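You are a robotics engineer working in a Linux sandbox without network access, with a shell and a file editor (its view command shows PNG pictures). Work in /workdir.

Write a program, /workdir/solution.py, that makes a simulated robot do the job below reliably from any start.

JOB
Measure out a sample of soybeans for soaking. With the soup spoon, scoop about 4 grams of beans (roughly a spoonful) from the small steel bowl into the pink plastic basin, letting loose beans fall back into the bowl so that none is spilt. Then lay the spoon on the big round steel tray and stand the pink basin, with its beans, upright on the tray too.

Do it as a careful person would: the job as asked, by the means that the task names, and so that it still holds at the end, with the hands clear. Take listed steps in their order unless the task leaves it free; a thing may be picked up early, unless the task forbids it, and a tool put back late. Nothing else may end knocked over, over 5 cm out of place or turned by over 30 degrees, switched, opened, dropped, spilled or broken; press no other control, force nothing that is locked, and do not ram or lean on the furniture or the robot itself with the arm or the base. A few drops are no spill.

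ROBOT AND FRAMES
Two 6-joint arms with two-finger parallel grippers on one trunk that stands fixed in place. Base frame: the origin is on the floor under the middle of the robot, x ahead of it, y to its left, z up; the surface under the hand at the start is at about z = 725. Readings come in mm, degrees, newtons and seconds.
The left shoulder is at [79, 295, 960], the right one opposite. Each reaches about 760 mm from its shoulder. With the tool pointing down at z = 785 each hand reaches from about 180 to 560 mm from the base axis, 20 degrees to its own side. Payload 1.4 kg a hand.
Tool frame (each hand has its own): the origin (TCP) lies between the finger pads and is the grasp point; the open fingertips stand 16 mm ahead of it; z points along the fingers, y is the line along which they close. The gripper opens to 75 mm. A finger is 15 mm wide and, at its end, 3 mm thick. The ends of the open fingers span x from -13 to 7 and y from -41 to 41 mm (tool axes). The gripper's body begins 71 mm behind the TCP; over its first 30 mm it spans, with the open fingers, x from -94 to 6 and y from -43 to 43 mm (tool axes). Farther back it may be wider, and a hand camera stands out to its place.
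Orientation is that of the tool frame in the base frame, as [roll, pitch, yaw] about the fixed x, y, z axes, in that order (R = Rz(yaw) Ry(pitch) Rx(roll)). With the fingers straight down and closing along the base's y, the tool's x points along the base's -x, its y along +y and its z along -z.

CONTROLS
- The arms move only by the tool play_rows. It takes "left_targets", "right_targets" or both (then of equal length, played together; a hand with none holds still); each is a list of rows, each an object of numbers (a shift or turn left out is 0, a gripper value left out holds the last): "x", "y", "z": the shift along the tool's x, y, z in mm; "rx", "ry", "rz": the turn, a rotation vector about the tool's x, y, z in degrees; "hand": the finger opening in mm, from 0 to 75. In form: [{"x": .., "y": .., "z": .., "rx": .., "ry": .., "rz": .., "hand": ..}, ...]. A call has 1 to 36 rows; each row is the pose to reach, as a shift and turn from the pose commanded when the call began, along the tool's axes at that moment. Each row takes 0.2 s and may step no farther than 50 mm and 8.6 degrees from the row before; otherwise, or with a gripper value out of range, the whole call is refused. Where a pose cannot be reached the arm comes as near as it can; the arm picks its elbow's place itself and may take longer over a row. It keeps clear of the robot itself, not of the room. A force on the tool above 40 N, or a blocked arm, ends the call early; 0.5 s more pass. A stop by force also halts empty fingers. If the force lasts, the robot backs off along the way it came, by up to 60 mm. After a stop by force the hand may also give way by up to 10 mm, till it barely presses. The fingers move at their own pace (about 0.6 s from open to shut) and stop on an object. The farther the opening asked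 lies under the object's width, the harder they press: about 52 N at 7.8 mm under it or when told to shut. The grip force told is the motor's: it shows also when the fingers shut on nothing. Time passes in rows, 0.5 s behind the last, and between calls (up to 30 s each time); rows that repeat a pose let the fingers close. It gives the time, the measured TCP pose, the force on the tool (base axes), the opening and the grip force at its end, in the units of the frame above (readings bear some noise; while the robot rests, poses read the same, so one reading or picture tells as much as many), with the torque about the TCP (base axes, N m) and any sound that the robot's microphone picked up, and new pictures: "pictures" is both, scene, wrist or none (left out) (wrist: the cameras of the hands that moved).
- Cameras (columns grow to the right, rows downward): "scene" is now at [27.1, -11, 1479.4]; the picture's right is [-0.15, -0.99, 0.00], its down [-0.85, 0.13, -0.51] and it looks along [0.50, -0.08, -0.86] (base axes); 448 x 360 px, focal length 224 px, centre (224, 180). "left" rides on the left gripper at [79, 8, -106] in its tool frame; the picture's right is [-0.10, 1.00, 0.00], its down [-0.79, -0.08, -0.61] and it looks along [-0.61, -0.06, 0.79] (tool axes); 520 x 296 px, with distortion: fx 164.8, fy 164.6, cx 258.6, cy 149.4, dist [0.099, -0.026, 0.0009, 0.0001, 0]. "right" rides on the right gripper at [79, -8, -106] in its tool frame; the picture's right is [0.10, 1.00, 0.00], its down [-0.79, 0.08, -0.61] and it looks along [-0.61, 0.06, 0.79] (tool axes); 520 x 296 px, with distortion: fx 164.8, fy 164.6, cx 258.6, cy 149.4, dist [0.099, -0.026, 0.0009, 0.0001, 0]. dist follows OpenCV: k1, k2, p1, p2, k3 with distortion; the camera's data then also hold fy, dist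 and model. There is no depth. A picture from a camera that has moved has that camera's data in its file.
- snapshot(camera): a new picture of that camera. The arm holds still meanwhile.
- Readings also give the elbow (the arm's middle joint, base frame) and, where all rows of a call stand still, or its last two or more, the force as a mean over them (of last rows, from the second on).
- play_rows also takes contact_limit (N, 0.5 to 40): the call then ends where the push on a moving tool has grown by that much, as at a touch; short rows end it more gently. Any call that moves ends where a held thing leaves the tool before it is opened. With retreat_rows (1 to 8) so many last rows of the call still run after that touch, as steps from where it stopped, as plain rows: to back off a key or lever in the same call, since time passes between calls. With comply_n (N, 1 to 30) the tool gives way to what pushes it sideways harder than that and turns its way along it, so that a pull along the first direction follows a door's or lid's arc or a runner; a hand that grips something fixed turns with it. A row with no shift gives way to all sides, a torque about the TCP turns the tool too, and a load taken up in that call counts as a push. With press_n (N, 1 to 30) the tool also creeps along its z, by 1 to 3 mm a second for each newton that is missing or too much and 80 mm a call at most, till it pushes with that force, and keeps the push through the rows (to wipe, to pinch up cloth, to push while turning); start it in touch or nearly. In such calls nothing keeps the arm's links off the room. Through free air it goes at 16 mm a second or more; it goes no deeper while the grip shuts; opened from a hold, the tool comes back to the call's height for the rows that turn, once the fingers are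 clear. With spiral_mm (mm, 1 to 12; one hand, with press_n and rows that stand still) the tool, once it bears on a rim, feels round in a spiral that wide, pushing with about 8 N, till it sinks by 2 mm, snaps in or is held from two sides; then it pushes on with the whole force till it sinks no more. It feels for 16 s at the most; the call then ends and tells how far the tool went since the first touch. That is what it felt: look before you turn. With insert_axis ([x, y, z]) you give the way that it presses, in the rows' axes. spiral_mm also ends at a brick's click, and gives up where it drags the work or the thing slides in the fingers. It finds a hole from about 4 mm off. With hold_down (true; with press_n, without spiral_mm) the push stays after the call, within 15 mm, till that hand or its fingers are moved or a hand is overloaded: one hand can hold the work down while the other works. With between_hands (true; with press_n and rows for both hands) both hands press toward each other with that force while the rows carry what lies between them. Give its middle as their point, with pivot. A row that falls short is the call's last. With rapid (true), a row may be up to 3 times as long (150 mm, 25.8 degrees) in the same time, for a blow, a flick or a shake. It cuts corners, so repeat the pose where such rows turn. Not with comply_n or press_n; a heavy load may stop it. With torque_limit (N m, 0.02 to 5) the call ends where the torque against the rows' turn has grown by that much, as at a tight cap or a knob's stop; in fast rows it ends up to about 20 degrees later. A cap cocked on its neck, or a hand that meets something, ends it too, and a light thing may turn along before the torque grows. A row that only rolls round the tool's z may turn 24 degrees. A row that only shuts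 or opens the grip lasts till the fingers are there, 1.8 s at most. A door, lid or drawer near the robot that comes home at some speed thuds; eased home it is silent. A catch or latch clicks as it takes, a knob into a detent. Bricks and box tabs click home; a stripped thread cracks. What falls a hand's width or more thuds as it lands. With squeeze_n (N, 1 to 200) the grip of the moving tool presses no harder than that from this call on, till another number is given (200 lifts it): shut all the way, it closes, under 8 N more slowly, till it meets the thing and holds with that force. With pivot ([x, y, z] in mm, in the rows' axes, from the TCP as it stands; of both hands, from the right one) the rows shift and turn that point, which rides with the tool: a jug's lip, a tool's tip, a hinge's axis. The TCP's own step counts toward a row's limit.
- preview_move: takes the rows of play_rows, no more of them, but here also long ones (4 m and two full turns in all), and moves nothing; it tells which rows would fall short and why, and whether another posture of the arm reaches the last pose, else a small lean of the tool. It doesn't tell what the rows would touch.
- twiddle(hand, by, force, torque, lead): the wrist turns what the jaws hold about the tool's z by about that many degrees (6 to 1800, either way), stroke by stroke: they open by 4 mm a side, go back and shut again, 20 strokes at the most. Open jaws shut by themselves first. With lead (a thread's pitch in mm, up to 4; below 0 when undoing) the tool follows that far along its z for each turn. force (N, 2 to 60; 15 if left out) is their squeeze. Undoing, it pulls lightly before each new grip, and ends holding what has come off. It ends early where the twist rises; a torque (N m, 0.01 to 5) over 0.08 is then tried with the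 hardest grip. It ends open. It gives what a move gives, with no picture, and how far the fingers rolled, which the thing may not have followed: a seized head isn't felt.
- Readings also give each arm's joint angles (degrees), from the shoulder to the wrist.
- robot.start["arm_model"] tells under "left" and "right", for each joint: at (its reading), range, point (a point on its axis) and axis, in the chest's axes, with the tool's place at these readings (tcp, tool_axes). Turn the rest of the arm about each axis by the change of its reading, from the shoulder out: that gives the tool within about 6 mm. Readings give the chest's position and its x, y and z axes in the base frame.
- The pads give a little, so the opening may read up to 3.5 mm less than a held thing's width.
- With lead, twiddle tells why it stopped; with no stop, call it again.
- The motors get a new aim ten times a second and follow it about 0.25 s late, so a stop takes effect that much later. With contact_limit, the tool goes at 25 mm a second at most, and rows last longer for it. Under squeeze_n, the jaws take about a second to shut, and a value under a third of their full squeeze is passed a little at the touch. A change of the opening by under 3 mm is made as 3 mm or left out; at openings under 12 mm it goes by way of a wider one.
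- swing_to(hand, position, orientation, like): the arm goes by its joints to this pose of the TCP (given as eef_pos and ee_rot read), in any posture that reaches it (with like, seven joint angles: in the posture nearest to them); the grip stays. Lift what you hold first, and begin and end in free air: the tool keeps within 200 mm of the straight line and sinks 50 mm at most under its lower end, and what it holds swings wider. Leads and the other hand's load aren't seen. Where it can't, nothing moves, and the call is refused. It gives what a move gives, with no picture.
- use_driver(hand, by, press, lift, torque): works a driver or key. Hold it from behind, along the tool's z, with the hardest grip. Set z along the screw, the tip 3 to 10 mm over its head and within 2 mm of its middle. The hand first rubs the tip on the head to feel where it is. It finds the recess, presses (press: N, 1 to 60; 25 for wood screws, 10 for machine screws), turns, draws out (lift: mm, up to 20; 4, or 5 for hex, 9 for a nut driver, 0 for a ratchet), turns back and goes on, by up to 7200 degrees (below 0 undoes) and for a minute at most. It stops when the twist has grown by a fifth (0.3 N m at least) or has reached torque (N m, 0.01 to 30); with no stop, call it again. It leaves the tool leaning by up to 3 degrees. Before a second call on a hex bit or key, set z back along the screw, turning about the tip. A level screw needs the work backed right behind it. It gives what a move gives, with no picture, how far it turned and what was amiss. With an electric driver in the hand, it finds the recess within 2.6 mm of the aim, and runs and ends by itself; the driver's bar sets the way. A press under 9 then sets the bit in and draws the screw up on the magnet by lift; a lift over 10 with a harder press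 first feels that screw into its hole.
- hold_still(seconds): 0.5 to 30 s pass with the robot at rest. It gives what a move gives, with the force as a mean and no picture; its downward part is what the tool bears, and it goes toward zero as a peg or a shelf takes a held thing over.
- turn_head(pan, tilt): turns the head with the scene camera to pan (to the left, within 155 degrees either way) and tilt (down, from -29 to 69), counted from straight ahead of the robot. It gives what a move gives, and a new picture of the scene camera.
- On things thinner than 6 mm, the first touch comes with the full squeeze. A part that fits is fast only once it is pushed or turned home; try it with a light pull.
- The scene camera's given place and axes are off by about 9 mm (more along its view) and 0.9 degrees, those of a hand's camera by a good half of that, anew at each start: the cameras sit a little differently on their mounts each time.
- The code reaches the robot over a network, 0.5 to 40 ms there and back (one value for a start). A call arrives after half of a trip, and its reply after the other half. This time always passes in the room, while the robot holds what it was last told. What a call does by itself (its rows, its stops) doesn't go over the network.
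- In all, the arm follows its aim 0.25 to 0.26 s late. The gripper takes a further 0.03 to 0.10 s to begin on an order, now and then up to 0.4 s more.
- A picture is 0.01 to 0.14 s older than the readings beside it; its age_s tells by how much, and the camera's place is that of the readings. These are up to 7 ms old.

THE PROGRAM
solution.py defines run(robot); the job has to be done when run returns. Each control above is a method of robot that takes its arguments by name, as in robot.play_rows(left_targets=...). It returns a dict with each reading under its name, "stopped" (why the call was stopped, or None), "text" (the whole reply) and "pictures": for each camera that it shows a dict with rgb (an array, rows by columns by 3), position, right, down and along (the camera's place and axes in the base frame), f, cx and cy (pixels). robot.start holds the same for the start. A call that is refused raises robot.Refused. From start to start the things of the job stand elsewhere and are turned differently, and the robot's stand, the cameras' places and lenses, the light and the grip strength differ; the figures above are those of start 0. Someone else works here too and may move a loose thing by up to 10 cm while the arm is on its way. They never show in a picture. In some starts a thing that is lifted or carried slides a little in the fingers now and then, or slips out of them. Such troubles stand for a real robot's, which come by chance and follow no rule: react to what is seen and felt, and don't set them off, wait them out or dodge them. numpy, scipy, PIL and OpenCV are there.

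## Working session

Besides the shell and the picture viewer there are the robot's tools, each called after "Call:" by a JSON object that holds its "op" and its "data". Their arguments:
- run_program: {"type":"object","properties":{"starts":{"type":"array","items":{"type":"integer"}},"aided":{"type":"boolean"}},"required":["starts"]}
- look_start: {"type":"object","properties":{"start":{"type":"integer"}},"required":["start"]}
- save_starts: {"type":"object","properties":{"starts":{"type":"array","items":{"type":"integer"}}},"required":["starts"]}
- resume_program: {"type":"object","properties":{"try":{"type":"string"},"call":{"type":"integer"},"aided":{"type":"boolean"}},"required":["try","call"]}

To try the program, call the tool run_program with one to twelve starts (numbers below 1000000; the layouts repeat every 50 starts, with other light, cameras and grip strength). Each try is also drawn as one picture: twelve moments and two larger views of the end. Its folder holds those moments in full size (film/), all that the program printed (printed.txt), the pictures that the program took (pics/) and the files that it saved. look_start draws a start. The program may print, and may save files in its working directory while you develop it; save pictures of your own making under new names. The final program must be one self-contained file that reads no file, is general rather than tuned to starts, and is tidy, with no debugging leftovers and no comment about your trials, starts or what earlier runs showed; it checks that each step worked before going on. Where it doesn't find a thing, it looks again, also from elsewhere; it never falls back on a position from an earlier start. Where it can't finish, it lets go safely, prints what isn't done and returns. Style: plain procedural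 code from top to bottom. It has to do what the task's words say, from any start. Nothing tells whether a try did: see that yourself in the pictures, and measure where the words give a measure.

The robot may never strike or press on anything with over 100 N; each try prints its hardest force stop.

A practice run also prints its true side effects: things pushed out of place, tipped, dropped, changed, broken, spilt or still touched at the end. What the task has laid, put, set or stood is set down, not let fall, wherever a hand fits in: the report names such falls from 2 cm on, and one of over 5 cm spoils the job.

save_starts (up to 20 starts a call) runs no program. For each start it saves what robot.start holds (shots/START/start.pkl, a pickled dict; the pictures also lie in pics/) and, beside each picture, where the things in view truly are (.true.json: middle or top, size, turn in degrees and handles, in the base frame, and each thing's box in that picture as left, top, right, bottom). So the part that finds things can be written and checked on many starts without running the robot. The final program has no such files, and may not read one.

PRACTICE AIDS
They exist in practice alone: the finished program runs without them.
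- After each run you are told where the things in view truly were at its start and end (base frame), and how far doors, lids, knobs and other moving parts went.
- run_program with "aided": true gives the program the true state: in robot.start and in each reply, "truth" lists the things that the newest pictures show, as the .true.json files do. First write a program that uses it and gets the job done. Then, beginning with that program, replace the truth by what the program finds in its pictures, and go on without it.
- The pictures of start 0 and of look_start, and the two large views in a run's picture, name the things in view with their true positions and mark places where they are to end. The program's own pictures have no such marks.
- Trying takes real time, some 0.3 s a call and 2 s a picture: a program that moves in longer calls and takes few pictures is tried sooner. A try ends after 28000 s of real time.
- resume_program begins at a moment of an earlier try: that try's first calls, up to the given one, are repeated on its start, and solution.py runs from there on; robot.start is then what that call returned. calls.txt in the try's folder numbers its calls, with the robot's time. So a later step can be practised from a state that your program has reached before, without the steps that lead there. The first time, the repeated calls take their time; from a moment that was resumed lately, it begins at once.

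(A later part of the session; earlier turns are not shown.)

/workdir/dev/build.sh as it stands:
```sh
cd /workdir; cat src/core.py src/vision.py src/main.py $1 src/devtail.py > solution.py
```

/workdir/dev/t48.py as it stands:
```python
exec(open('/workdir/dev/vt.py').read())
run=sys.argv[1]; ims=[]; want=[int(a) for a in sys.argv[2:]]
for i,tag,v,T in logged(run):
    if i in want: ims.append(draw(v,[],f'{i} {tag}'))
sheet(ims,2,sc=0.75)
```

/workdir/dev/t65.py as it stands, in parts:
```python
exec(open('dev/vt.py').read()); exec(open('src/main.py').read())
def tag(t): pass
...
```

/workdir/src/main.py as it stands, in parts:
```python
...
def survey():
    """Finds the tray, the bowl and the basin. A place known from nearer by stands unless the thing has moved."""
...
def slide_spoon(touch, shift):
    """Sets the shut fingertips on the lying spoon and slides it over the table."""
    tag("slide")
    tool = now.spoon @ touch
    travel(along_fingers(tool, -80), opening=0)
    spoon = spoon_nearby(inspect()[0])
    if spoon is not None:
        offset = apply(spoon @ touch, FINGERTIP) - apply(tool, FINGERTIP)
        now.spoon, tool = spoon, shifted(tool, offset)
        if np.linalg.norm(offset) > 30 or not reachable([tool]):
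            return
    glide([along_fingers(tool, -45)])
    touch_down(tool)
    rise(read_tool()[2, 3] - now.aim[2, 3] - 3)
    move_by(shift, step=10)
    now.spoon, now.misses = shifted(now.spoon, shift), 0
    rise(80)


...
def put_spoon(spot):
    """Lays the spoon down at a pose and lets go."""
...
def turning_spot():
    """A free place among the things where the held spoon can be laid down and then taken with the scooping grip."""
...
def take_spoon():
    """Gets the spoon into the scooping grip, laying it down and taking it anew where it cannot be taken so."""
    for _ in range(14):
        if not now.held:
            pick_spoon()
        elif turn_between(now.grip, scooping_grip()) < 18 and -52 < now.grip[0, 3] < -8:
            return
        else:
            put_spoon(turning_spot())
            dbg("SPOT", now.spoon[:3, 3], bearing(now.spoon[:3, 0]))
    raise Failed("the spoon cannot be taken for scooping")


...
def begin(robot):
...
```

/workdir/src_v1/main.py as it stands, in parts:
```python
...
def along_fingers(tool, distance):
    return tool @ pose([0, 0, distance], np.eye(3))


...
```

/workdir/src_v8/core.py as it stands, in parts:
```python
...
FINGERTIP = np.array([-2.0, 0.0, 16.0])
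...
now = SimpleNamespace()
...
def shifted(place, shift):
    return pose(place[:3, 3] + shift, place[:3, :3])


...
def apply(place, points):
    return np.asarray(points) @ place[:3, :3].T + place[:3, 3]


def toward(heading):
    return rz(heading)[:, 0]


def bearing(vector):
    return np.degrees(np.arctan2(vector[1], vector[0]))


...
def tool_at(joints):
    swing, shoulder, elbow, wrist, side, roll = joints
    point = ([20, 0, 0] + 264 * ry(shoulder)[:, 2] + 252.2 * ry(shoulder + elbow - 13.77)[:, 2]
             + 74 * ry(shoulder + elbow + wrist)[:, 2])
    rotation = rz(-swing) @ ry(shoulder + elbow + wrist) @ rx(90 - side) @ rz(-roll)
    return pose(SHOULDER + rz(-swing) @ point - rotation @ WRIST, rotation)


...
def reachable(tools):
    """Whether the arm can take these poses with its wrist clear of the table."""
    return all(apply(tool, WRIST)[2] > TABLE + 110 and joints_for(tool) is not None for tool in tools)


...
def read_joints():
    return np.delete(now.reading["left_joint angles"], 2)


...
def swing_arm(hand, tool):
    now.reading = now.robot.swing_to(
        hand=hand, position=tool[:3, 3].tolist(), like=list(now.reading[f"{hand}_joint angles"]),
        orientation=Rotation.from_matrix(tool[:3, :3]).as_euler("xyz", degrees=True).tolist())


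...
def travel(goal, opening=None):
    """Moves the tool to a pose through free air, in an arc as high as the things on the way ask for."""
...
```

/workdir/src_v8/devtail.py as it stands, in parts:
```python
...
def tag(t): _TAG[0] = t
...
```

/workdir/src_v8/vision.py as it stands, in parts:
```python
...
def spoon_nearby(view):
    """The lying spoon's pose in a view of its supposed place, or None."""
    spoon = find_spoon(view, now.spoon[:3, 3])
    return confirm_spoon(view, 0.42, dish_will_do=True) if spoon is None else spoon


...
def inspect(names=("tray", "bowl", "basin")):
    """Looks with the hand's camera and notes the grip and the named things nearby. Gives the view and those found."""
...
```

View /workdir/dev/m0.png

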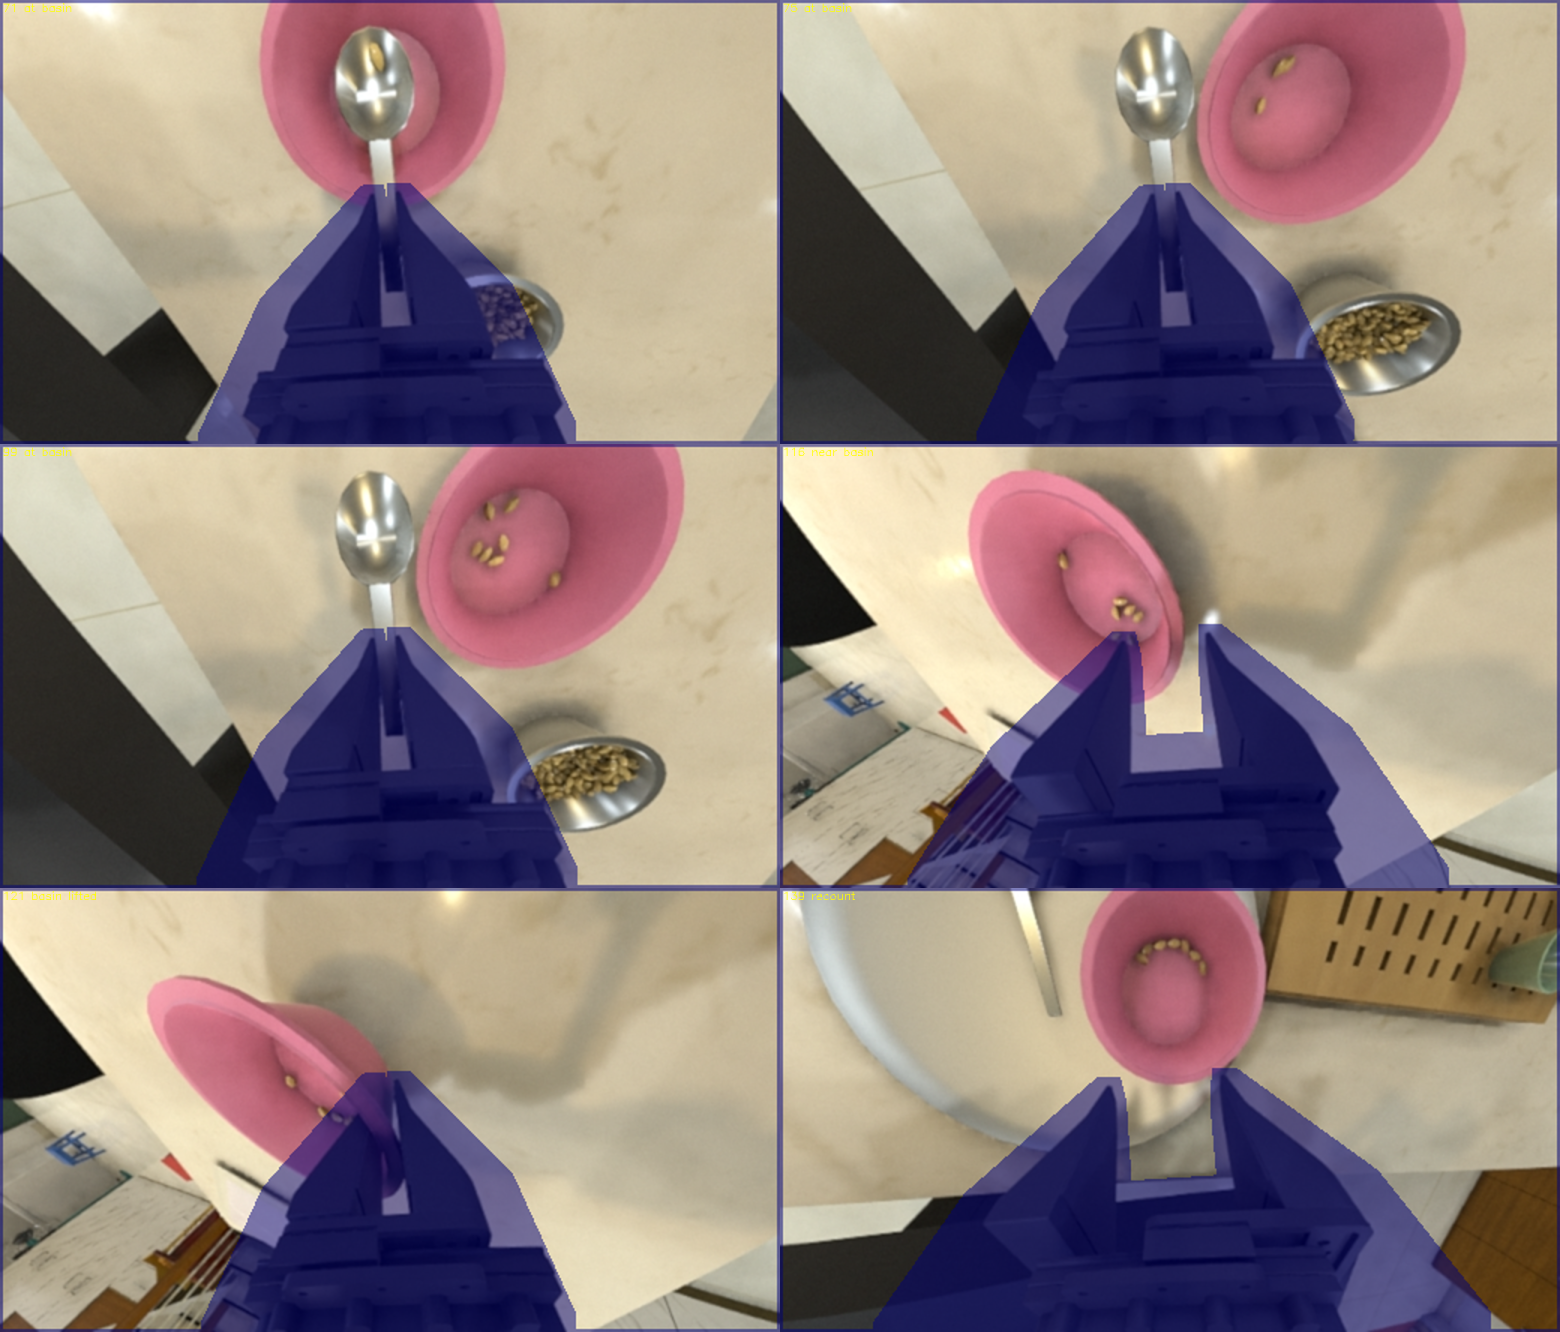

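```bash
cd /workdir && python3 -W ignore dev/t48.py runs/047_start663 107 127 151 167; grep -B3 RECOUNT runs/047_start663/dbg.txt
```

```text
[167] snapshot recount t=None p=None F=None w=None
   round basin [ 397.5 -259.9  735.2] 0.64 0.84 0.72
   beans 10.1 8
RECOUNT 9 7
```

View /workdir/dev/m0.png

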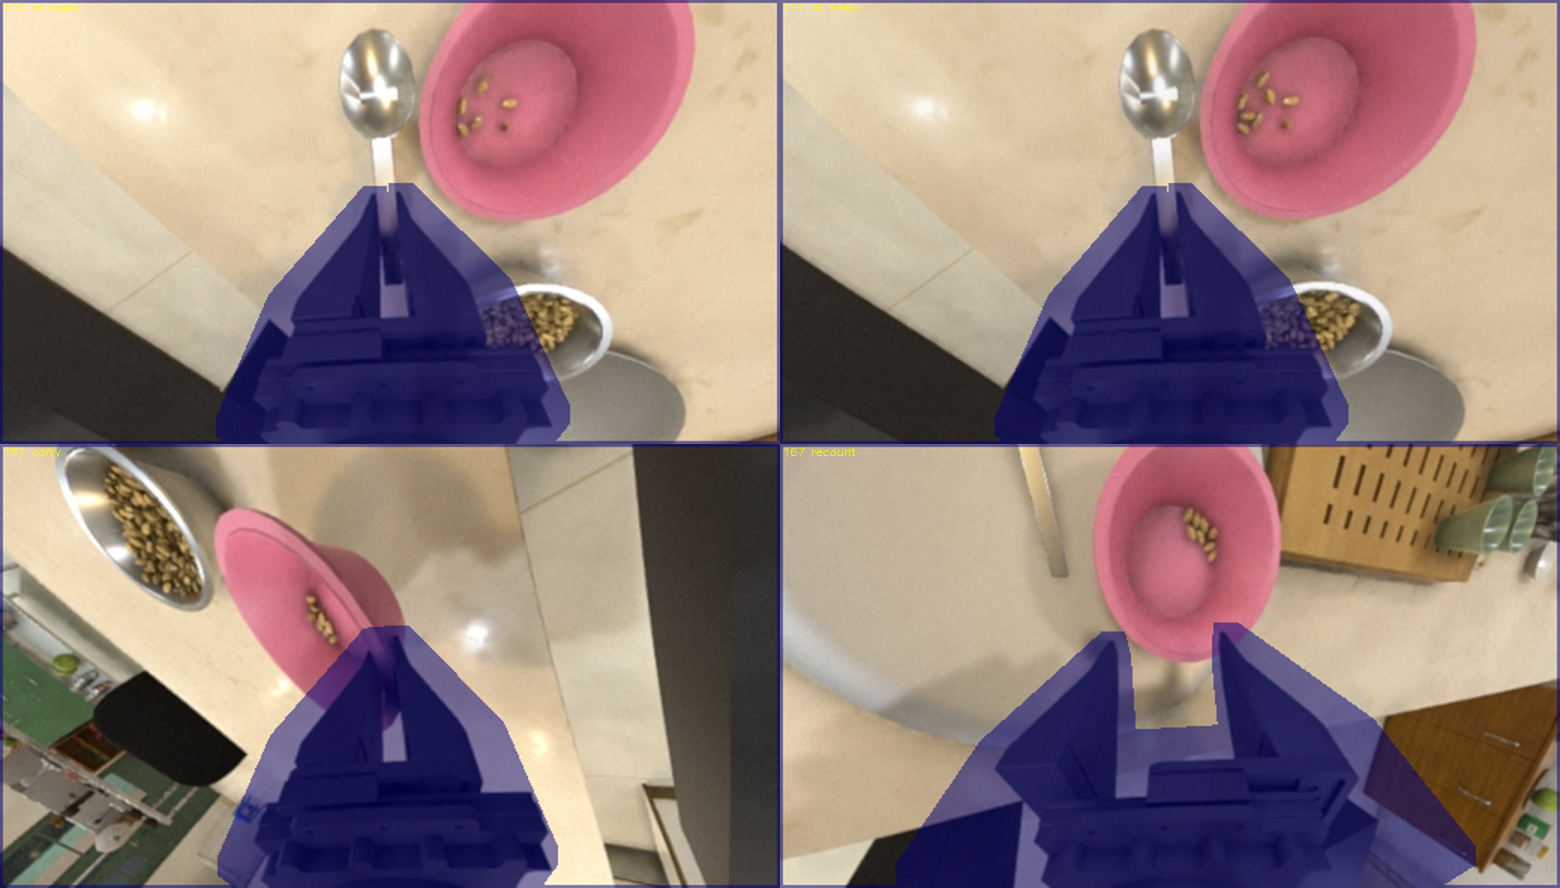

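```bash
cd /workdir && cat dev/drop.py dev/dsum.sh && sh dev/build.sh dev/drop.py
```

```text
# practice only: let the spoon go at a random row on its way to the basin, again and again, to test the recovery
_play = play; _st = dict(armed=False, n=0, rng=None)
def play(commands, opening=None):
    if _st["armed"]:
        _st["armed"] = False
        commands = list(commands) + [commands[-1]] * 3
        k = int(_st["rng"].integers(int(0.3 * len(commands)), len(commands) - 1)); commands = commands[:k + 2][:36]
        rows = []
        for j, command in enumerate(commands):
            change = np.linalg.inv(now.command) @ command
            numbers = [*change[:3, 3], *Rotation.from_matrix(change[:3, :3]).as_rotvec(degrees=True)]
            rows.append(dict(zip(("x", "y", "z", "rx", "ry", "rz"), map(float, numbers))))
            if j >= len(commands) - 2: rows[-1]["hand"] = 22.0
        now.reading = now.robot.play_rows(left_targets=rows)
        now.command = now.aim = read_tool() if now.reading["stopped"] else command
        dbg("INJECT", _st["n"], k, now.aim[:3, 3])
        raise Interrupted("the held thing left the tool")
    return _play(commands, opening)
def measure_out():
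    if _st["rng"] is None: _st["rng"] = np.random.default_rng(int(abs(now.places["bowl"][0] * 1000)))
    if _st["n"]:
        s = now.robot.truth.get("soup spoon"); dbg("LANDED", _st["n"], s, {n: np.round(np.array(s["centre"]) - now.places[n]).tolist() for n in ("basin", "bowl")})
    take_spoon()
    dbg("TAKEN", _st["n"])
    if _st["n"] < 5:
        _st["n"] += 1; _st["armed"] = True; tag("drop")
        travel(counting_pose(-1))
    put_spoon(turning_spot())
    raise Failed("end of the drop test")
for d in "$@"; do echo "== $d $(tail -1 $d/printed.txt | sed 's/.*(//' | cut -c1-70)"; awk '/^INJECT/{printf "| drop%s ", $2} /^TAKEN/{printf "OK "} /^GRIP/{printf "g%.0f ", $NF} /^SLIDE/{printf "slide%s ", $2} /^DRAW/{printf "draw "} /^SPOT/{printf "relay "} /^RECOVER/{if($0!~/^RECOVER the held/) printf "<%s> ", substr($0,9,60)} END{print ""}' $d/dbg.txt | cut -c1-700; done
```

Call:
{"op": "run_program", "data": {"starts": [701,704,709,713,718,722,727,731,736,740,743,748], "aided": true}}

```text
start 701: the program ran to its end; ended at 462 s after 305 calls; force stops 0; side effects: none; picture: runs/048_start701/film.png
truly, at the start (base frame, mm): soup spoon middle [280.0, 233.0, 731.0], turned 42.0 degrees; steel bowl middle [465.0, 87.0, 755.0], turned -178.0 degrees; plastic basin middle [481.0, 276.0, 751.0], turned -53.0 degrees; round tray middle [360.0, -178.0, 735.0], turned 90.0 degrees
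truly, at the end (base frame, mm): soup spoon middle [336.0, 375.0, 731.0], turned 166.0 degrees; steel bowl middle [465.0, 87.0, 755.0], turned -178.0 degrees; plastic basin middle [491.0, 267.0, 751.0], turned -50.0 degrees; round tray middle [360.0, -178.0, 735.0], turned 90.0 degrees; tea cup middle [401.0, -619.0, 781.0], turned 90.0 degrees; tea tray middle [515.0, -550.0, 742.0], turned 87.0 degrees; tea cup middle [472.0, -698.0, 781.0], turned 90.0 degrees; teapot middle [569.0, -663.0, 818.0], turned -120.0 degrees
Not done: measuring out the beans, laying the spoon on the tray, standing the basin on the tray, checking the tray (the spoon cannot be taken for scooping).

start 704: the program ran to its end; ended at 470 s after 301 calls; force stops 0; side effects: none; picture: runs/048_start704/film.png
truly, at the start (base frame, mm): soup spoon middle [352.0, 330.0, 731.0], turned -117.0 degrees; steel bowl middle [420.0, 100.0, 755.0], turned 90.0 degrees; plastic basin middle [529.0, 253.0, 751.0], turned -99.0 degrees; round tray middle [360.0, -128.0, 735.0], turned 90.0 degrees
truly, at the end (base frame, mm): soup spoon middle [344.0, 331.0, 731.0], turned 151.0 degrees; steel bowl middle [420.0, 100.0, 755.0], turned 90.0 degrees; plastic basin middle [529.0, 253.0, 751.0], turned -99.0 degrees; round tray middle [360.0, -128.0, 735.0], turned 90.0 degrees; tea cup middle [401.0, -569.0, 781.0], turned 90.0 degrees; tea cup middle [408.0, -645.0, 781.0], turned 90.0 degrees; tea cup middle [472.0, -648.0, 781.0], turned 90.0 degrees; tea tray middle [515.0, -500.0, 742.0], turned 87.0 degrees; teapot lid middle [568.0, -616.0, 888.0], turned -120.0 degrees; teapot middle [569.0, -613.0, 818.0], turned -120.0 degrees
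Not done: measuring out the beans, laying the spoon on the tray, standing the basin on the tray, checking the tray (end of the drop test).

start 709: the program ran to its end; ended at 300 s after 220 calls; force stops 0; side effects: none; picture: runs/048_start709/film.png
truly, at the start (base frame, mm): soup spoon middle [339.0, 129.0, 731.0], turned -10.0 degrees; steel bowl middle [494.0, 45.0, 755.0], turned -18.0 degrees; plastic basin middle [674.0, 188.0, 751.0], turned 156.0 degrees; round tray middle [460.0, -228.0, 735.0], turned 90.0 degrees
truly, at the end (base frame, mm): soup spoon middle [519.0, 257.0, 731.0], turned 18.0 degrees; steel bowl middle [494.0, 45.0, 755.0], turned -18.0 degrees; plastic basin middle [674.0, 188.0, 751.0], turned 156.0 degrees; round tray middle [460.0, -228.0, 735.0], turned 90.0 degrees; tea cup middle [501.0, -669.0, 781.0], turned 90.0 degrees
Not done: measuring out the beans, laying the spoon on the tray, standing the basin on the tray, checking the tray (end of the drop test).

start 713: the program ran to its end; ended at 396 s after 281 calls; force stops 0; side effects: none; picture: runs/048_start713/film.png
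truly, at the start (base frame, mm): soup spoon middle [256.0, 231.0, 731.0], turned 105.0 degrees; steel bowl middle [470.0, 50.0, 755.0], turned 90.0 degrees; plastic basin middle [554.0, 230.0, 751.0], turned 57.0 degrees; round tray middle [410.0, -178.0, 735.0], turned 90.0 degrees
truly, at the end (base frame, mm): soup spoon middle [396.0, 272.0, 731.0], turned 147.0 degrees; steel bowl middle [470.0, 50.0, 755.0], turned 90.0 degrees; plastic basin middle [555.0, 230.0, 751.0], turned 56.0 degrees; round tray middle [410.0, -178.0, 735.0], turned 90.0 degrees; tea cup middle [452.0, -619.0, 781.0], turned 90.0 degrees; tea cup middle [458.0, -695.0, 781.0], turned 90.0 degrees; tea tray middle [565.0, -550.0, 742.0], turned 87.0 degrees; tea cup middle [523.0, -698.0, 781.0], turned 90.0 degrees
Not done: measuring out the beans, laying the spoon on the tray, standing the basin on the tray, checking the tray (end of the drop test).

start 718: the program ran to its end; ended at 343 s after 248 calls; force stops 0; side effects: spoon was dropped, not set down; picture: runs/048_start718/film.png
truly, at the start (base frame, mm): soup spoon middle [432.0, 305.0, 731.0], turned -5.0 degrees; steel bowl middle [520.0, 100.0, 755.0], turned 90.0 degrees; plastic basin middle [612.0, 327.0, 751.0], turned 174.0 degrees; round tray middle [460.0, -128.0, 735.0], turned 90.0 degrees
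truly, at the end (base frame, mm): soup spoon middle [438.0, 394.0, 731.0], turned 39.0 degrees; steel bowl middle [520.0, 100.0, 755.0], turned 90.0 degrees; plastic basin middle [612.0, 327.0, 751.0], turned 174.0 degrees; round tray middle [460.0, -128.0, 735.0], turned 90.0 degrees; tea cup middle [502.0, -569.0, 781.0], turned 90.0 degrees; tea cup middle [508.0, -645.0, 781.0], turned 90.0 degrees
Not done: measuring out the beans, laying the spoon on the tray, standing the basin on the tray, checking the tray (end of the drop test).

start 722: the program ran to its end; ended at 422 s after 281 calls; force stops 0; side effects: spoon was dropped, not set down; picture: runs/048_start722/film.png
truly, at the start (base frame, mm): soup spoon middle [332.0, 349.0, 731.0], turned 32.0 degrees; steel bowl middle [480.0, 156.0, 755.0], turned 104.0 degrees; plastic basin middle [684.0, 234.0, 751.0], turned 171.0 degrees; round tray middle [460.0, -178.0, 735.0], turned 90.0 degrees
truly, at the end (base frame, mm): soup spoon middle [545.0, 328.0, 731.0], turned 16.0 degrees; steel bowl middle [480.0, 156.0, 755.0], turned 104.0 degrees; plastic basin middle [684.0, 234.0, 751.0], turned 171.0 degrees; round tray middle [460.0, -178.0, 735.0], turned 90.0 degrees; tea cup middle [502.0, -619.0, 781.0], turned 90.0 degrees; tea cup middle [508.0, -695.0, 781.0], turned 90.0 degrees
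Not done: measuring out the beans, laying the spoon on the tray, standing the basin on the tray, checking the tray (end of the drop test).

start 727: the program ran to its end; ended at 638 s after 384 calls; force stops 0; side effects: none; picture: runs/048_start727/film.png
truly, at the start (base frame, mm): soup spoon middle [296.0, 353.0, 731.0], turned -153.0 degrees; steel bowl middle [420.0, 100.0, 755.0], turned 90.0 degrees; plastic basin middle [548.0, 281.0, 751.0], turned 25.0 degrees; round tray middle [360.0, -128.0, 735.0], turned 90.0 degrees
truly, at the end (base frame, mm): soup spoon middle [371.0, 279.0, 729.0], turned 168.0 degrees; steel bowl middle [420.0, 100.0, 755.0], turned 90.0 degrees; plastic basin middle [559.0, 282.0, 751.0], turned 25.0 degrees; round tray middle [360.0, -128.0, 735.0], turned 90.0 degrees; tea cup middle [402.0, -569.0, 781.0], turned 90.0 degrees; tea cup middle [408.0, -645.0, 781.0], turned 90.0 degrees; tea cup middle [473.0, -648.0, 781.0], turned 90.0 degrees; tea tray middle [515.0, -500.0, 742.0], turned 87.0 degrees; teapot lid middle [568.0, -616.0, 888.0], turned -120.0 degrees; teapot middle [570.0, -613.0, 818.0], turned -120.0 degrees
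Not done: measuring out the beans, laying the spoon on the tray, standing the basin on the tray, checking the tray (end of the drop test).

start 731: the program ran to its end; ended at 453 s after 308 calls; force stops 0; side effects: none; picture: runs/048_start731/film.png
truly, at the start (base frame, mm): soup spoon middle [269.0, 145.0, 731.0], turned 98.0 degrees; steel bowl middle [470.0, 50.0, 755.0], turned 90.0 degrees; plastic basin middle [592.0, 250.0, 751.0], turned -163.0 degrees; round tray middle [410.0, -178.0, 735.0], turned 90.0 degrees
truly, at the end (base frame, mm): soup spoon middle [443.0, 299.0, 731.0], turned 151.0 degrees; steel bowl middle [470.0, 50.0, 755.0], turned 90.0 degrees; plastic basin middle [592.0, 250.0, 751.0], turned -163.0 degrees; round tray middle [410.0, -178.0, 735.0], turned 90.0 degrees; tea cup middle [451.0, -619.0, 781.0], turned 90.0 degrees; tea cup middle [458.0, -695.0, 781.0], turned 90.0 degrees; tea tray middle [565.0, -550.0, 742.0], turned 87.0 degrees; tea cup middle [522.0, -698.0, 781.0], turned 90.0 degrees
Not done: measuring out the beans, laying the spoon on the tray, standing the basin on the tray, checking the tray (end of the drop test).

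start 736: the program ran to its end; ended at 312 s after 217 calls; force stops 0; side effects: spoon was dropped, not set down; picture: runs/048_start736/film.png
truly, at the start (base frame, mm): soup spoon middle [292.0, 347.0, 731.0], turned -5.0 degrees; steel bowl middle [342.0, 140.0, 755.0], turned 168.0 degrees; plastic basin middle [573.0, 187.0, 751.0], turned 88.0 degrees; round tray middle [332.0, -142.0, 735.0], turned -179.0 degrees
truly, at the end (base frame, mm): soup spoon middle [445.0, 334.0, 729.0], turned 166.0 degrees; steel bowl middle [342.0, 140.0, 755.0], turned 168.0 degrees; plastic basin middle [572.0, 188.0, 751.0], turned 88.0 degrees; round tray middle [332.0, -142.0, 735.0], turned -179.0 degrees; tea cup middle [402.0, -619.0, 781.0], turned 90.0 degrees; tea cup middle [408.0, -695.0, 781.0], turned 90.0 degrees; tea tray middle [515.0, -550.0, 742.0], turned 87.0 degrees; tea cup middle [473.0, -698.0, 781.0], turned 90.0 degrees; teapot lid middle [568.0, -666.0, 888.0], turned -120.0 degrees; teapot middle [570.0, -663.0, 818.0], turned -120.0 degrees
Not done: measuring out the beans, laying the spoon on the tray, standing the basin on the tray, checking the tray (end of the drop test).

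start 740: the program ran to its end; ended at 509 s after 364 calls; force stops 0; side effects: none; picture: runs/048_start740/film.png
truly, at the start (base frame, mm): soup spoon middle [313.0, 213.0, 731.0], turned -39.0 degrees; steel bowl middle [470.0, 100.0, 755.0], turned 90.0 degrees; plastic basin middle [582.0, 271.0, 751.0], turned -38.0 degrees; round tray middle [410.0, -128.0, 735.0], turned 90.0 degrees
truly, at the end (base frame, mm): soup spoon middle [414.0, 382.0, 731.0], turned 16.0 degrees; steel bowl middle [470.0, 100.0, 755.0], turned 90.0 degrees; plastic basin middle [582.0, 271.0, 751.0], turned -38.0 degrees; round tray middle [410.0, -128.0, 735.0], turned 90.0 degrees; tea cup middle [451.0, -569.0, 781.0], turned 90.0 degrees; tea cup middle [458.0, -645.0, 781.0], turned 90.0 degrees; tea cup middle [522.0, -648.0, 781.0], turned 90.0 degrees; tea tray middle [565.0, -500.0, 742.0], turned 87.0 degrees; teapot lid middle [618.0, -616.0, 888.0], turned -120.0 degrees
Not done: measuring out the beans, laying the spoon on the tray, standing the basin on the tray, checking the tray (end of the drop test).

start 743: the program ran to its end; ended at 558 s after 386 calls; force stops 0; side effects: none; picture: runs/048_start743/film.png
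truly, at the start (base frame, mm): soup spoon middle [282.0, 217.0, 731.0], turned 59.0 degrees; steel bowl middle [470.0, 100.0, 755.0], turned 90.0 degrees; plastic basin middle [592.0, 303.0, 751.0], turned -91.0 degrees; round tray middle [410.0, -128.0, 735.0], turned 90.0 degrees
truly, at the end (base frame, mm): soup spoon middle [440.0, 295.0, 731.0], turned 28.0 degrees; steel bowl middle [470.0, 100.0, 755.0], turned 90.0 degrees; plastic basin middle [592.0, 303.0, 751.0], turned -91.0 degrees; round tray middle [410.0, -128.0, 735.0], turned 90.0 degrees; tea cup middle [451.0, -569.0, 781.0], turned 90.0 degrees; tea cup middle [458.0, -645.0, 781.0], turned 90.0 degrees; tea cup middle [522.0, -648.0, 781.0], turned 90.0 degrees; tea tray middle [565.0, -500.0, 742.0], turned 87.0 degrees; teapot lid middle [618.0, -616.0, 888.0], turned -120.0 degrees
Not done: measuring out the beans, laying the spoon on the tray, standing the basin on the tray, checking the tray (end of the drop test).

start 748: the program ran to its end; ended at 322 s after 208 calls; force stops 0; side effects: spoon was dropped, not set down; picture: runs/048_start748/film.png
truly, at the start (base frame, mm): soup spoon middle [299.0, 203.0, 731.0], turned -91.0 degrees; steel bowl middle [470.0, 0.0, 755.0], turned 90.0 degrees; plastic basin middle [501.0, 226.0, 751.0], turned 24.0 degrees; round tray middle [410.0, -228.0, 735.0], turned 90.0 degrees
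truly, at the end (base frame, mm): soup spoon middle [373.0, 276.0, 731.0], turned 147.0 degrees; steel bowl middle [470.0, 0.0, 755.0], turned 90.0 degrees; plastic basin middle [501.0, 226.0, 751.0], turned 24.0 degrees; round tray middle [410.0, -228.0, 735.0], turned 90.0 degrees; tea cup middle [452.0, -669.0, 781.0], turned 90.0 degrees; tea cup middle [458.0, -745.0, 781.0], turned 90.0 degrees; tea tray middle [565.0, -600.0, 742.0], turned 87.0 degrees
Not done: measuring out the beans, laying the spoon on the tray, standing the basin on the tray, checking the tray (end of the drop test).
```

```bash
cd /workdir; sh dev/dsum.sh runs/048_*; grep -E "^LANDED|^GRIP|^SLIDE|^RECOVER|confirm|^DRAW|play_rows grasp.*w=[0-9]\.|^SPOT" runs/048_start701/dbg.txt | tail -45 | cut -c1-200
```

```text
== runs/048_start701 the spoon cannot be taken for scooping).
g41 relay g69 OK | drop1 g-13 slide11.9 g19 relay g58 OK | drop2 g-13 slide14.0 g-14 slide13.5 g-19 slide12.5 g-12 slide14.0 g-21 slide9.8 g-16 slide13.5 g-14 slide13.5 g-12 slide14.0 g-16 slide13.5 g-14 slide13.5 g-24 slide6.5 g-4 slide25.0 g30 
== runs/048_start704 end of the drop test).
g41 relay g52 OK | drop1 g-20 slide18.8 g25 relay g58 OK | drop2 g1 slide25.0 g27 relay g55 OK | drop3 g-8 slide24.2 g18 OK | drop4 g-16 slide9.1 g8 slide25.0 g30 relay g35 OK | drop5 g-8 slide24.2 g23 relay g39 OK 
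== runs/048_start709 end of the drop test).
g97 OK | drop1 g33 relay g68 OK | drop2 g14 relay g60 OK | drop3 g22 relay g83 OK | drop4 g13 draw relay g84 OK | drop5 g15 relay g82 OK 
== runs/048_start713 end of the drop test).
g20 g18 relay g51 OK | drop1 g-1 slide24.2 g29 relay g64 OK | drop2 g-8 slide24.5 g27 relay g45 OK | drop3 g11 relay g64 OK | drop4 g-2 slide25.0 g31 relay g46 OK | drop5 g5 slide18.5 g26 OK 
== runs/048_start718 end of the drop test).
g55 OK | drop1 g-2 slide15.0 g13 g8 slide15.0 g23 g22 draw relay g63 OK | drop2 g-20 slide23.1 g39 OK | drop3 g13 draw relay g62 OK | drop4 g27 OK | drop5 g14 draw relay g79 OK 
== runs/048_start722 end of the drop test).
g36 OK | drop1 g56 relay g135 OK | drop2 g14 draw relay g88 <stopped in row 5 (left hand): the held thing left the tool; > g88 OK | drop3 g15 <stopped in row 5 (left hand): the held thing left the tool; > g-4 slide25.0 g28 relay g128 OK | drop4 g5 slide25.0 g35 relay g135 OK | drop5 g30 relay g91 OK 
== runs/048_start727 end of the drop test).
g69 OK | drop1 g-2 slide22.1 g-2 slide20.8 g-1 slide20.4 g-2 slide20.6 g-2 slide20.5 g34 relay g63 OK | drop2 g-4 slide25.0 g38 relay g44 OK | drop3 g-11 slide25.0 g21 relay g52 OK | drop4 g-10 slide9.6 g-10 slide8.5 g-10 slide8.5 g13 relay g61 OK | drop5 g1 slide24.2 g2 slide24.2 g0 slide24.2 g36 relay g63 OK 
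== runs/048_start731 end of the drop test).
g25 relay g73 OK | drop1 g20 relay g74 OK | drop2 g9 slide25.0 g55 relay g37 OK | drop3 g-12 slide24.2 g1 slide25.0 g23 relay g36 OK | drop4 g-17 slide23.5 g-3 slide25.0 g53 relay g44 OK | drop5 g-17 slide23.5 g23 relay g48 OK 
== runs/048_start736 end of the drop test).
g73 OK | drop1 g30 relay g95 OK | drop2 g35 OK | drop3 g32 g26 relay g101 OK | drop4 g15 relay g109 OK | drop5 g50 relay g110 OK 
== runs/048_start740 end of the drop test).
g75 g63 OK | drop1 g-5 slide25.0 g29 relay g50 <stopped in row 5 (left hand): the held thing left the tool; > g57 OK | drop2 g-10 slide23.5 g37 <stopped in row 5 (left hand): the held thing left the tool; > g26 relay g58 OK | drop3 g-6 slide24.2 g1 slide25.0 g36 draw relay g47 OK | drop4 g9 slide25.0 g49 relay g73 OK | drop5 g14 draw relay g54 <the spoon has swung in the fingers> <stopped in row 1 (left hand): the held thing left the tool; > g132 OK 
== runs/048_start743 end of the drop test).
g43 g44 relay g79 OK | drop1 g11 g5 slide24.8 g30 g31 relay g106 OK | drop2 g13 relay g40 OK | drop3 g6 slide15.0 g13 <the spoon has swung in the fingers> <stopped in row 6 (left hand): the held thing left the tool; > g7 slide15.0 g19 draw relay g78 OK | drop4 g14 draw <stopped in row 5 (left hand): the held thing left the tool; > g9 slide25.0 g28 relay g48 OK | drop5 g4 slide15.0 g23 <the spoon has swung in the fingers> relay g59 <stopped in row 5 (left hand): the held thing left the tool; > g62 OK 
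== runs/048_start748 end of the drop test).
g21 g33 OK | drop1 g-11 slide10.8 g14 relay g55 OK | drop2 g31 OK | drop3 g-8 slide24.0 g30 OK | drop4 g27 draw OK | drop5 g-5 slide24.2 g23 relay g35 OK 
GRIP [-30.    0.   18.5] 0.0 -13.524776900170792
SLIDE 13.5 [-52.  30.   0.] [-50.  -0.   8.]
   confirm [417.9 272.4 709.6  72.2] 0.61 0.70
   confirm [412.7 276.3 723.2  76.5] 0.44 1.00
GRIP [-30.    0.   18.5] 0.0 -18.627780059095684
SLIDE 12.5 [-58.   15.5   0. ] [-50.  -0.   8.]
   confirm [410.2 274.8 716.6  72.5] 0.68 0.93
   confirm [407.6 278.5 723.9  70.3] 0.41 1.00
GRIP [-30.    0.   18.5] 0.0 -12.452867397274119
SLIDE 14.0 [-52.  30.   0.] [-50.  -0.   8.]
   confirm [417.9 305.5 739.2  77. ] 0.47 0.48
   confirm [415.3 273.3 725.   78.1] 0.34 1.00
GRIP [-30.    0.   18.5] 0.0 -21.106214556013654
SLIDE 9.8 [-58.   15.5   0. ] [-50.  -0.   8.]
   confirm [412.7 275.8 716.5  75. ] 0.69 0.86
   confirm [408.4 278.5 722.3  72.9] 0.39 1.00
GRIP [-30.    0.   18.5] 0.0 -15.716159292260983
SLIDE 13.5 [-58.   15.5   0. ] [-50.   0.   8.]
   confirm [414.1 276.  721.7  72.9] 0.65 0.79
   confirm [408.6 278.4 722.9  72.3] 0.38 1.00
GRIP [-30.    0.   18.5] 0.0 -14.280148379161766
SLIDE 13.5 [-52.  30.   0.] [-50.   0.   8.]
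   confirm [414.7 276.4 719.6  73. ] 0.60 0.73
   confirm [408.  276.8 724.4  72. ] 0.36 1.00
GRIP [-30.    0.   18.5] 0.0 -12.308746425357128
SLIDE 14.0 [-52.  30.   0.] [-50.   0.   8.]
   confirm [411.  311.9 715.7  82. ] 0.50 0.59
   confirm [419.3 314.2 727.1  72.7] 0.37 0.92
   confirm [408.9 274.6 720.2  71.4] 0.37 0.93
GRIP [-30.    0.   18.5] 0.0 -16.314131203644394
SLIDE 13.5 [-58.   15.5   0. ] [-50.   0.   8.]
   confirm [411.7 275.3 722.5  74.8] 0.69 0.74
   confirm [408.2 278.5 723.3  72.5] 0.39 1.00
GRIP [-30.    0.   18.5] 0.0 -14.499330053179747
SLIDE 13.5 [-52.  30.   0.] [-50.   0.   8.]
   confirm [414.5 276.  718.9  74. ] 0.64 0.74
   confirm [407.4 307.4 739.8  80.7] 0.45 0.80
   confirm [417.8 314.8 725.7  75.1] 0.38 0.91
   confirm [408.5 291.4 723.   75.8] 0.39 0.78
GRIP [-30.    0.   18.5] 0.0 -23.578128600068453
SLIDE 6.5 [-42.4  42.4   0. ] [41.5  0.   0. ]
GRIP [-10.    0.   18.5] 180.0 -4.408151401214781
SLIDE 25.0 [ 0. 60.  0.] [41.5 -0.   0. ]
GRIP [-10.    0.   18.5] 180.0 29.704122113235826
   confirm [393.3 362.4 725.3  80. ] 0.67 0.58
```

```bash
cd /workdir && for d in runs/048_*; do echo $d $(grep ^INJECT $d/dbg.txt | awk '{gsub(/\]/,"",$NF); printf "%d ", $NF-725}'); done; awk '/^INJECT 2/{p=1} p' runs/048_start701/dbg.txt | grep -v -E "round|grip " | sed -n 1,75p | cut -c1-170
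```

```text
runs/048_start701 132 100
runs/048_start704 -725 -725 125 137 124
runs/048_start709 106 148 -725 118 110
runs/048_start713 114 127 119 119 119
runs/048_start718 119 114 115 136 115
runs/048_start722 134 134 125 155 125
runs/048_start727 102 120 -725 116 127
runs/048_start731 124 142 115 115 117
runs/048_start736 108 155 132 120 115
runs/048_start740 104 142 96 98 99
runs/048_start743 114 125 118 116 119
runs/048_start748 107 114 144 140 140
INJECT 2 5 [373.8 273.7 825.1]
RECOVER the held thing left the tool
[93] play_rows recover t=126.9 p=[374.9, 273.3, 829.4] F=[0.4, -0.7, 0.9] w=33.9
[94] play_rows recover t=127.8 p=[375.0, 273.7, 855.6] F=[-0.2, -0.8, -3.0] w=33.9
   want [373.8 273.7 855.1] off [1.2 0.  0.5]
[95] play_rows survey t=132.3 p=[250.1, 480.9, 961.6] F=[0.4, -0.8, -2.8] w=33.9
   want [250. 480. 960.] off [0.1 0.9 1.6]
[96] snapshot survey t=None p=None F=None w=None
LANDED 2 {'name': 'soup spoon', 'centre': [420.0, 269.0, 731.0], 'size': [40.0, 135.0, 13.0], 'yaw': 166.0, 'tilt': 0, 'foot_top_z': [725.0, 738.0]} {'basin': [-62.0, -12
[97] play_rows survey t=133.6 p=[249.4, 479.3, 959.6] F=[-1.0, -0.1, 0.8] w=33.9
   want [250. 480. 960.] off [-0.6 -0.7 -0.4]
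[98] snapshot survey t=None p=None F=None w=None
   spoon [401.9 265.4 725.   72.6] 0.49
[99] play_rows hover t=138.7 p=[389.2, 234.1, 863.3] F=[3.1, -1.5, 1.3] w=33.9
   want [391.9 233.7 866.2] off [-2.7  0.4 -2.9]
[100] snapshot hover t=None p=None F=None w=None
   spoon None 0.35
   confirm [407.7 278.  724.5  68.3] 0.42 0.90
GRIP [-30.    0.   18.5] 0.0 -12.614643616332827
SLIDE 14.0 [-52.  30.   0.] [-50.  -0.   8.]
[101] play_rows slide t=142.5 p=[370.9, 206.3, 822.0] F=[1.4, 0.2, 2.5] w=0.0
   want [372.1 205.7 823.9] off [-1.2  0.6 -1.9]
[102] snapshot slide t=None p=None F=None w=None
   spoon None 0.35
   confirm [409.9 303.9 749.3  78.4] 0.47 0.48
[103] play_rows slide t=145.9 p=[386.4, 240.0, 788.9] F=[-3.9, 1.9, 1.1] w=0.0
   want [389.3 239.2 791. ] off [-2.9  0.8 -2.1]
[104] play_rows slide t=147.0 p=[394.9, 253.5, 766.6] F=[1.3, -2.8, 0.3] w=0.0
   want [397.8 252.  768.7] off [-2.9  1.5 -2.1]
[105] play_rows slide t=148.3 p=[394.8, 253.9, 753.6] F=[-1.7, -0.3, 2.9] w=0.0
   want [397.8 252.  754.7] off [-3.   1.9 -1.1]
[106] play_rows slide t=149.2 p=[397.5, 250.9, 747.0] F=[-2.0, 0.7, 2.0] w=0.0
   want [397.8 252.  747.7] off [-0.3 -1.1 -0.7]
[107] play_rows slide t=150.2 p=[395.6, 253.4, 739.7] F=[0.3, -0.4, 2.9] w=0.0
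   want [397.8 252.  740.7] off [-2.2  1.4 -1. ]
[108] play_rows slide t=151.1 p=[398.5, 251.4, 735.8] F=[-2.4, 0.0, 4.1] w=0.0
   want [397.8 252.  733.7] off [ 0.7 -0.6  2.1]
[109] play_rows slide t=152.0 p=[398.5, 251.7, 735.5] F=[-6.3, 0.0, 9.3] w=0.0
   want [397.8 252.  726.7] off [ 0.7 -0.3  8.8]
[110] play_rows slide t=152.7 p=[398.4, 251.9, 735.6] F=[0.3, -3.6, 4.3] w=0.0
   want [397.8 252.  732.5] off [ 0.6 -0.1  3.1]
[111] play_rows slide t=154.4 p=[350.5, 281.1, 735.5] F=[2.0, -3.2, -2.1] w=0.0
   want [345.9 282.  732.5] off [ 4.6 -0.9  3. ]
[112] play_rows slide t=155.7 p=[347.3, 282.2, 814.2] F=[-0.2, 0.3, -2.4] w=0.0
   want [345.9 282.  812.5] off [1.4 0.2 1.7]
[113] play_rows hover t=157.1 p=[342.0, 259.9, 846.5] F=[-4.3, 4.9, 1.0] w=33.9
   want [342.6 259.3 846.9] off [-0.6  0.6 -0.4]
[114] snapshot hover t=None p=None F=None w=None
   spoon None 0.35
   confirm [370.4 332.3 725.1  79.2] 0.10 0.96
[115] play_rows survey t=163.8 p=[250.5, 480.6, 961.6] F=[0.6, 0.3, -0.6] w=33.9
   want [250. 480. 960.] off [0.5 0.6 1.6]
[116] snapshot survey t=None p=None F=None w=None
   spoon [401.4 264.8 725.   71.3] 0.48
[117] play_rows hover t=169.0 p=[397.4, 255.2, 868.3] F=[-1.9, 1.0, 0.2] w=33.9
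   want [398.2 255.3 870. ] off [-0.8 -0.1 -1.7]
[118] snapshot hover t=None p=None F=None w=None
   spoon None 0.35
   confirm [406.7 274.9 720.5  69.2] 0.40 0.92
GRIP [-30.    0.   18.5] 0.0 -13.524776900170792
SLIDE 13.5 [-52.  30.   0.] [-50.  -0.   8.]
[119] play_rows slide t=172.9 p=[345.0, 246.1, 816.4] F=[4.4, -0.1, -1.4] w=0.0
   want [344.2 245.8 816.1] off [0.8 0.3 0.3]
[120] snapshot slide t=None p=None F=None w=None
   spoon None 0.35
   confirm [417.9 272.4 709.6  72.2] 0.61 0.70
[121] play_rows slide t=176.0 p=[373.7, 237.7, 784.6] F=[-3.1, -0.5, 3.0] w=0.0
   want [374.5 236.7 785.8] off [-0.8  1.  -1.2]
[122] play_rows slide t=177.1 p=[394.8, 229.2, 766.0] F=[-3.0, 1.4, 3.3] w=0.0
   want [395.7 229.3 766.9] off [-0.9 -0.1 -0.9]
[123] play_rows slide t=178.4 p=[391.7, 231.4, 749.9] F=[-0.7, 0.3, 2.0] w=0.0
   want [395.7 229.3 752.9] off [-4.   2.1 -3. ]
[124] play_rows slide t=179.3 p=[394.5, 229.4, 745.4] F=[-0.8, 0.8, 2.0] w=0.0
   want [395.7 229.3 745.9] off [-1.2  0.1 -0.5]
[125] play_rows slide t=180.3 p=[392.2, 231.0, 737.2] F=[-0.1, -0.9, 1.7] w=0.0
```

```bash
cd /workdir && head -1 runs/048_start701/dbg.txt && head -1 runs/048_start727/dbg.txt && grep -A3 "^INJECT" runs/048_start727/dbg.txt | grep -E "INJECT|^\[" | cut -c1-60; grep ^LANDED runs/048_start727/dbg.txt | cut -c1-220; python3 - <<'EOF'
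s=open('src/main.py').read()
old='''    """Sets the shut fingertips on the lying spoon and slides it over the table."""
    tag("slide")
    tool = now.spoon @ touch
    travel(along_fingers(tool, -80), opening=0)
    spoon = spoon_nearby(inspect()[0])
    if spoon is not None:
        offset = apply(spoon @ touch, FINGERTIP) - apply(tool, FINGERTIP)
        now.spoon, tool = spoon, shifted(tool, offset)
        if np.linalg.norm(offset) > 30 or not reachable([tool]):
            return
'''
new='''    """Sets the shut fingertips on the lying spoon and slides it over the table.

    They aim a little behind it, so that they push it along where they miss it.
    """
    tag("slide")
    tool = now.spoon @ touch
    travel(along_fingers(tool, -80), opening=0)
    spoon = spoon_nearby(inspect()[0])
    if spoon is not None:
        offset = apply(spoon @ touch, FINGERTIP) - apply(tool, FINGERTIP) - 6 * toward(bearing(shift))
        now.spoon, tool = spoon, shifted(tool, offset)
        if np.linalg.norm(offset) > 30 or not reachable([tool]):
            return
'''
assert old in s
s=s.replace(old,new).replace('''    for _ in range(14):
        if not now.held:''','''    for _ in range(24):
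        if not now.held:''')
open('src/main.py','w').write(s)
EOF
```

```text
CALIB [3.3 1.7 0.8] 0.87
CALIB [ 6.2  1.  -1.9] 0.88
INJECT 1 7 [479.3 213.3 827.5]
[19] play_rows recover t=24.4 p=[480.3, 215.4, 831.4] F=[-2.
[20] play_rows recover t=25.3 p=[478.0, 212.9, 853.5] F=[-0.
INJECT 2 7 [444.7 299.5 845.2]
[134] play_rows recover t=229.5 p=[442.9, 299.5, 847.3] F=[-
[135] play_rows recover t=230.4 p=[443.0, 299.7, 873.0] F=[-
INJECT 3 8 [456.4 275.5 847. ]
[186] play_rows recover t=306.7 p=[454.5, 275.7, 849.7] F=[-
[187] play_rows recover t=307.6 p=[454.4, 275.5, 871.7] F=[-
INJECT 4 19 [494.1 179.2 841.8]
[238] play_rows recover t=381.2 p=[494.3, 179.0, 848.6] F=[-
[239] play_rows survey t=384.6 p=[251.0, 479.4, 962.0] F=[4.
INJECT 5 15 [488.7 217.3 852.3]
[300] play_rows recover t=504.2 p=[489.1, 215.4, 855.4] F=[-
[301] play_rows recover t=505.0 p=[489.8, 217.6, 865.8] F=[1
LANDED 1 {'name': 'soup spoon', 'centre': [482.0, 208.0, 731.0], 'size': [40.0, 135.0, 13.0], 'yaw': -149.0, 'tilt': 0, 'foot_top_z': [725.0, 738.0]} {'basin': [-77.0, -72.0, 16.0], 'bowl': [47.0, 108.0, 6.0]}
LANDED 2 {'name': 'soup spoon', 'centre': [440.0, 309.0, 731.0], 'size': [40.0, 135.0, 13.0], 'yaw': -52.0, 'tilt': 0, 'foot_top_z': [725.0, 738.0]} {'basin': [-111.0, 39.0, 25.0], 'bowl': [28.0, 209.0, 18.0]}
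LANDED 3 {'name': 'soup spoon', 'centre': [451.0, 307.0, 731.0], 'size': [40.0, 135.0, 13.0], 'yaw': -49.0, 'tilt': 0, 'foot_top_z': [725.0, 738.0]} {'basin': [-100.0, 37.0, 22.0], 'bowl': [39.0, 207.0, 18.0]}
LANDED 4 {'name': 'soup spoon', 'centre': [496.0, 165.0, 731.0], 'size': [40.0, 135.0, 13.0], 'yaw': -173.0, 'tilt': 0, 'foot_top_z': [725.0, 738.0]} {'basin': [-53.0, -104.0, 22.0], 'bowl': [84.0, 65.0, 18.0]}
LANDED 5 {'name': 'soup spoon', 'centre': [478.0, 196.0, 729.0], 'size': [40.0, 135.0, 13.0], 'yaw': 43.0, 'tilt': 174, 'foot_top_z': [715.0, 743.0]} {'basin': [-73.0, -72.0, 23.0], 'bowl': [61.0, 87.0, 3.0]}
```

```bash
cd /workdir && cat > dev/exp.py <<'EOF'
def run(robot):
    begin(robot)
    now.camera_error = -np.array([4.5, 1.3, 0])
    now.command = now.aim = tool_at(read_joints())
    now.last_known = now.aim[:3, 3]
    swing_arm("left", now.command)
    survey(); take_spoon(); put_spoon(turning_spot())
EOF
sh dev/build.sh dev/exp.py
```

```text
(no output)
```

Call:
{"op": "resume_program", "data": {"try": "048_start701", "call": 94, "aided": true}}

```text
start 701: the program ran to its end; ended at 577 s after 240 calls; force stops 0; side effects: none; picture: runs/049_start701/film.png
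truly, at the start (base frame, mm): soup spoon middle [280.0, 233.0, 731.0], turned 42.0 degrees; steel bowl middle [465.0, 87.0, 755.0], turned -178.0 degrees; plastic basin middle [481.0, 276.0, 751.0], turned -53.0 degrees; round tray middle [360.0, -178.0, 735.0], turned 90.0 degrees
truly, at the end (base frame, mm): soup spoon middle [342.0, 322.0, 731.0], turned 151.0 degrees; steel bowl middle [465.0, 87.0, 755.0], turned -178.0 degrees; plastic basin middle [491.0, 267.0, 751.0], turned -48.0 degrees; round tray middle [360.0, -178.0, 735.0], turned 90.0 degrees; tea cup middle [401.0, -619.0, 781.0], turned 90.0 degrees; tea tray middle [515.0, -550.0, 742.0], turned 87.0 degrees; tea cup middle [472.0, -698.0, 781.0], turned 90.0 degrees; teapot middle [569.0, -663.0, 818.0], turned -120.0 degrees
```

Call:
{"op": "resume_program", "data": {"try": "048_start727", "call": 20, "aided": true}}

```text
start 727: the program ran to its end; ended at 199 s after 102 calls; force stops 0; side effects: none; picture: runs/050_start727/film.png
truly, at the start (base frame, mm): soup spoon middle [296.0, 353.0, 731.0], turned -153.0 degrees; steel bowl middle [420.0, 100.0, 755.0], turned 90.0 degrees; plastic basin middle [548.0, 281.0, 751.0], turned 25.0 degrees; round tray middle [360.0, -128.0, 735.0], turned 90.0 degrees
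truly, at the end (base frame, mm): soup spoon middle [395.0, 331.0, 731.0], turned -26.0 degrees; steel bowl middle [420.0, 100.0, 755.0], turned 90.0 degrees; plastic basin middle [557.0, 281.0, 751.0], turned 27.0 degrees; round tray middle [360.0, -128.0, 735.0], turned 90.0 degrees; tea cup middle [402.0, -569.0, 781.0], turned 90.0 degrees; tea cup middle [408.0, -645.0, 781.0], turned 90.0 degrees; tea cup middle [473.0, -648.0, 781.0], turned 90.0 degrees; tea tray middle [515.0, -500.0, 742.0], turned 87.0 degrees; teapot lid middle [568.0, -616.0, 888.0], turned -120.0 degrees; teapot middle [570.0, -613.0, 818.0], turned -120.0 degrees
```

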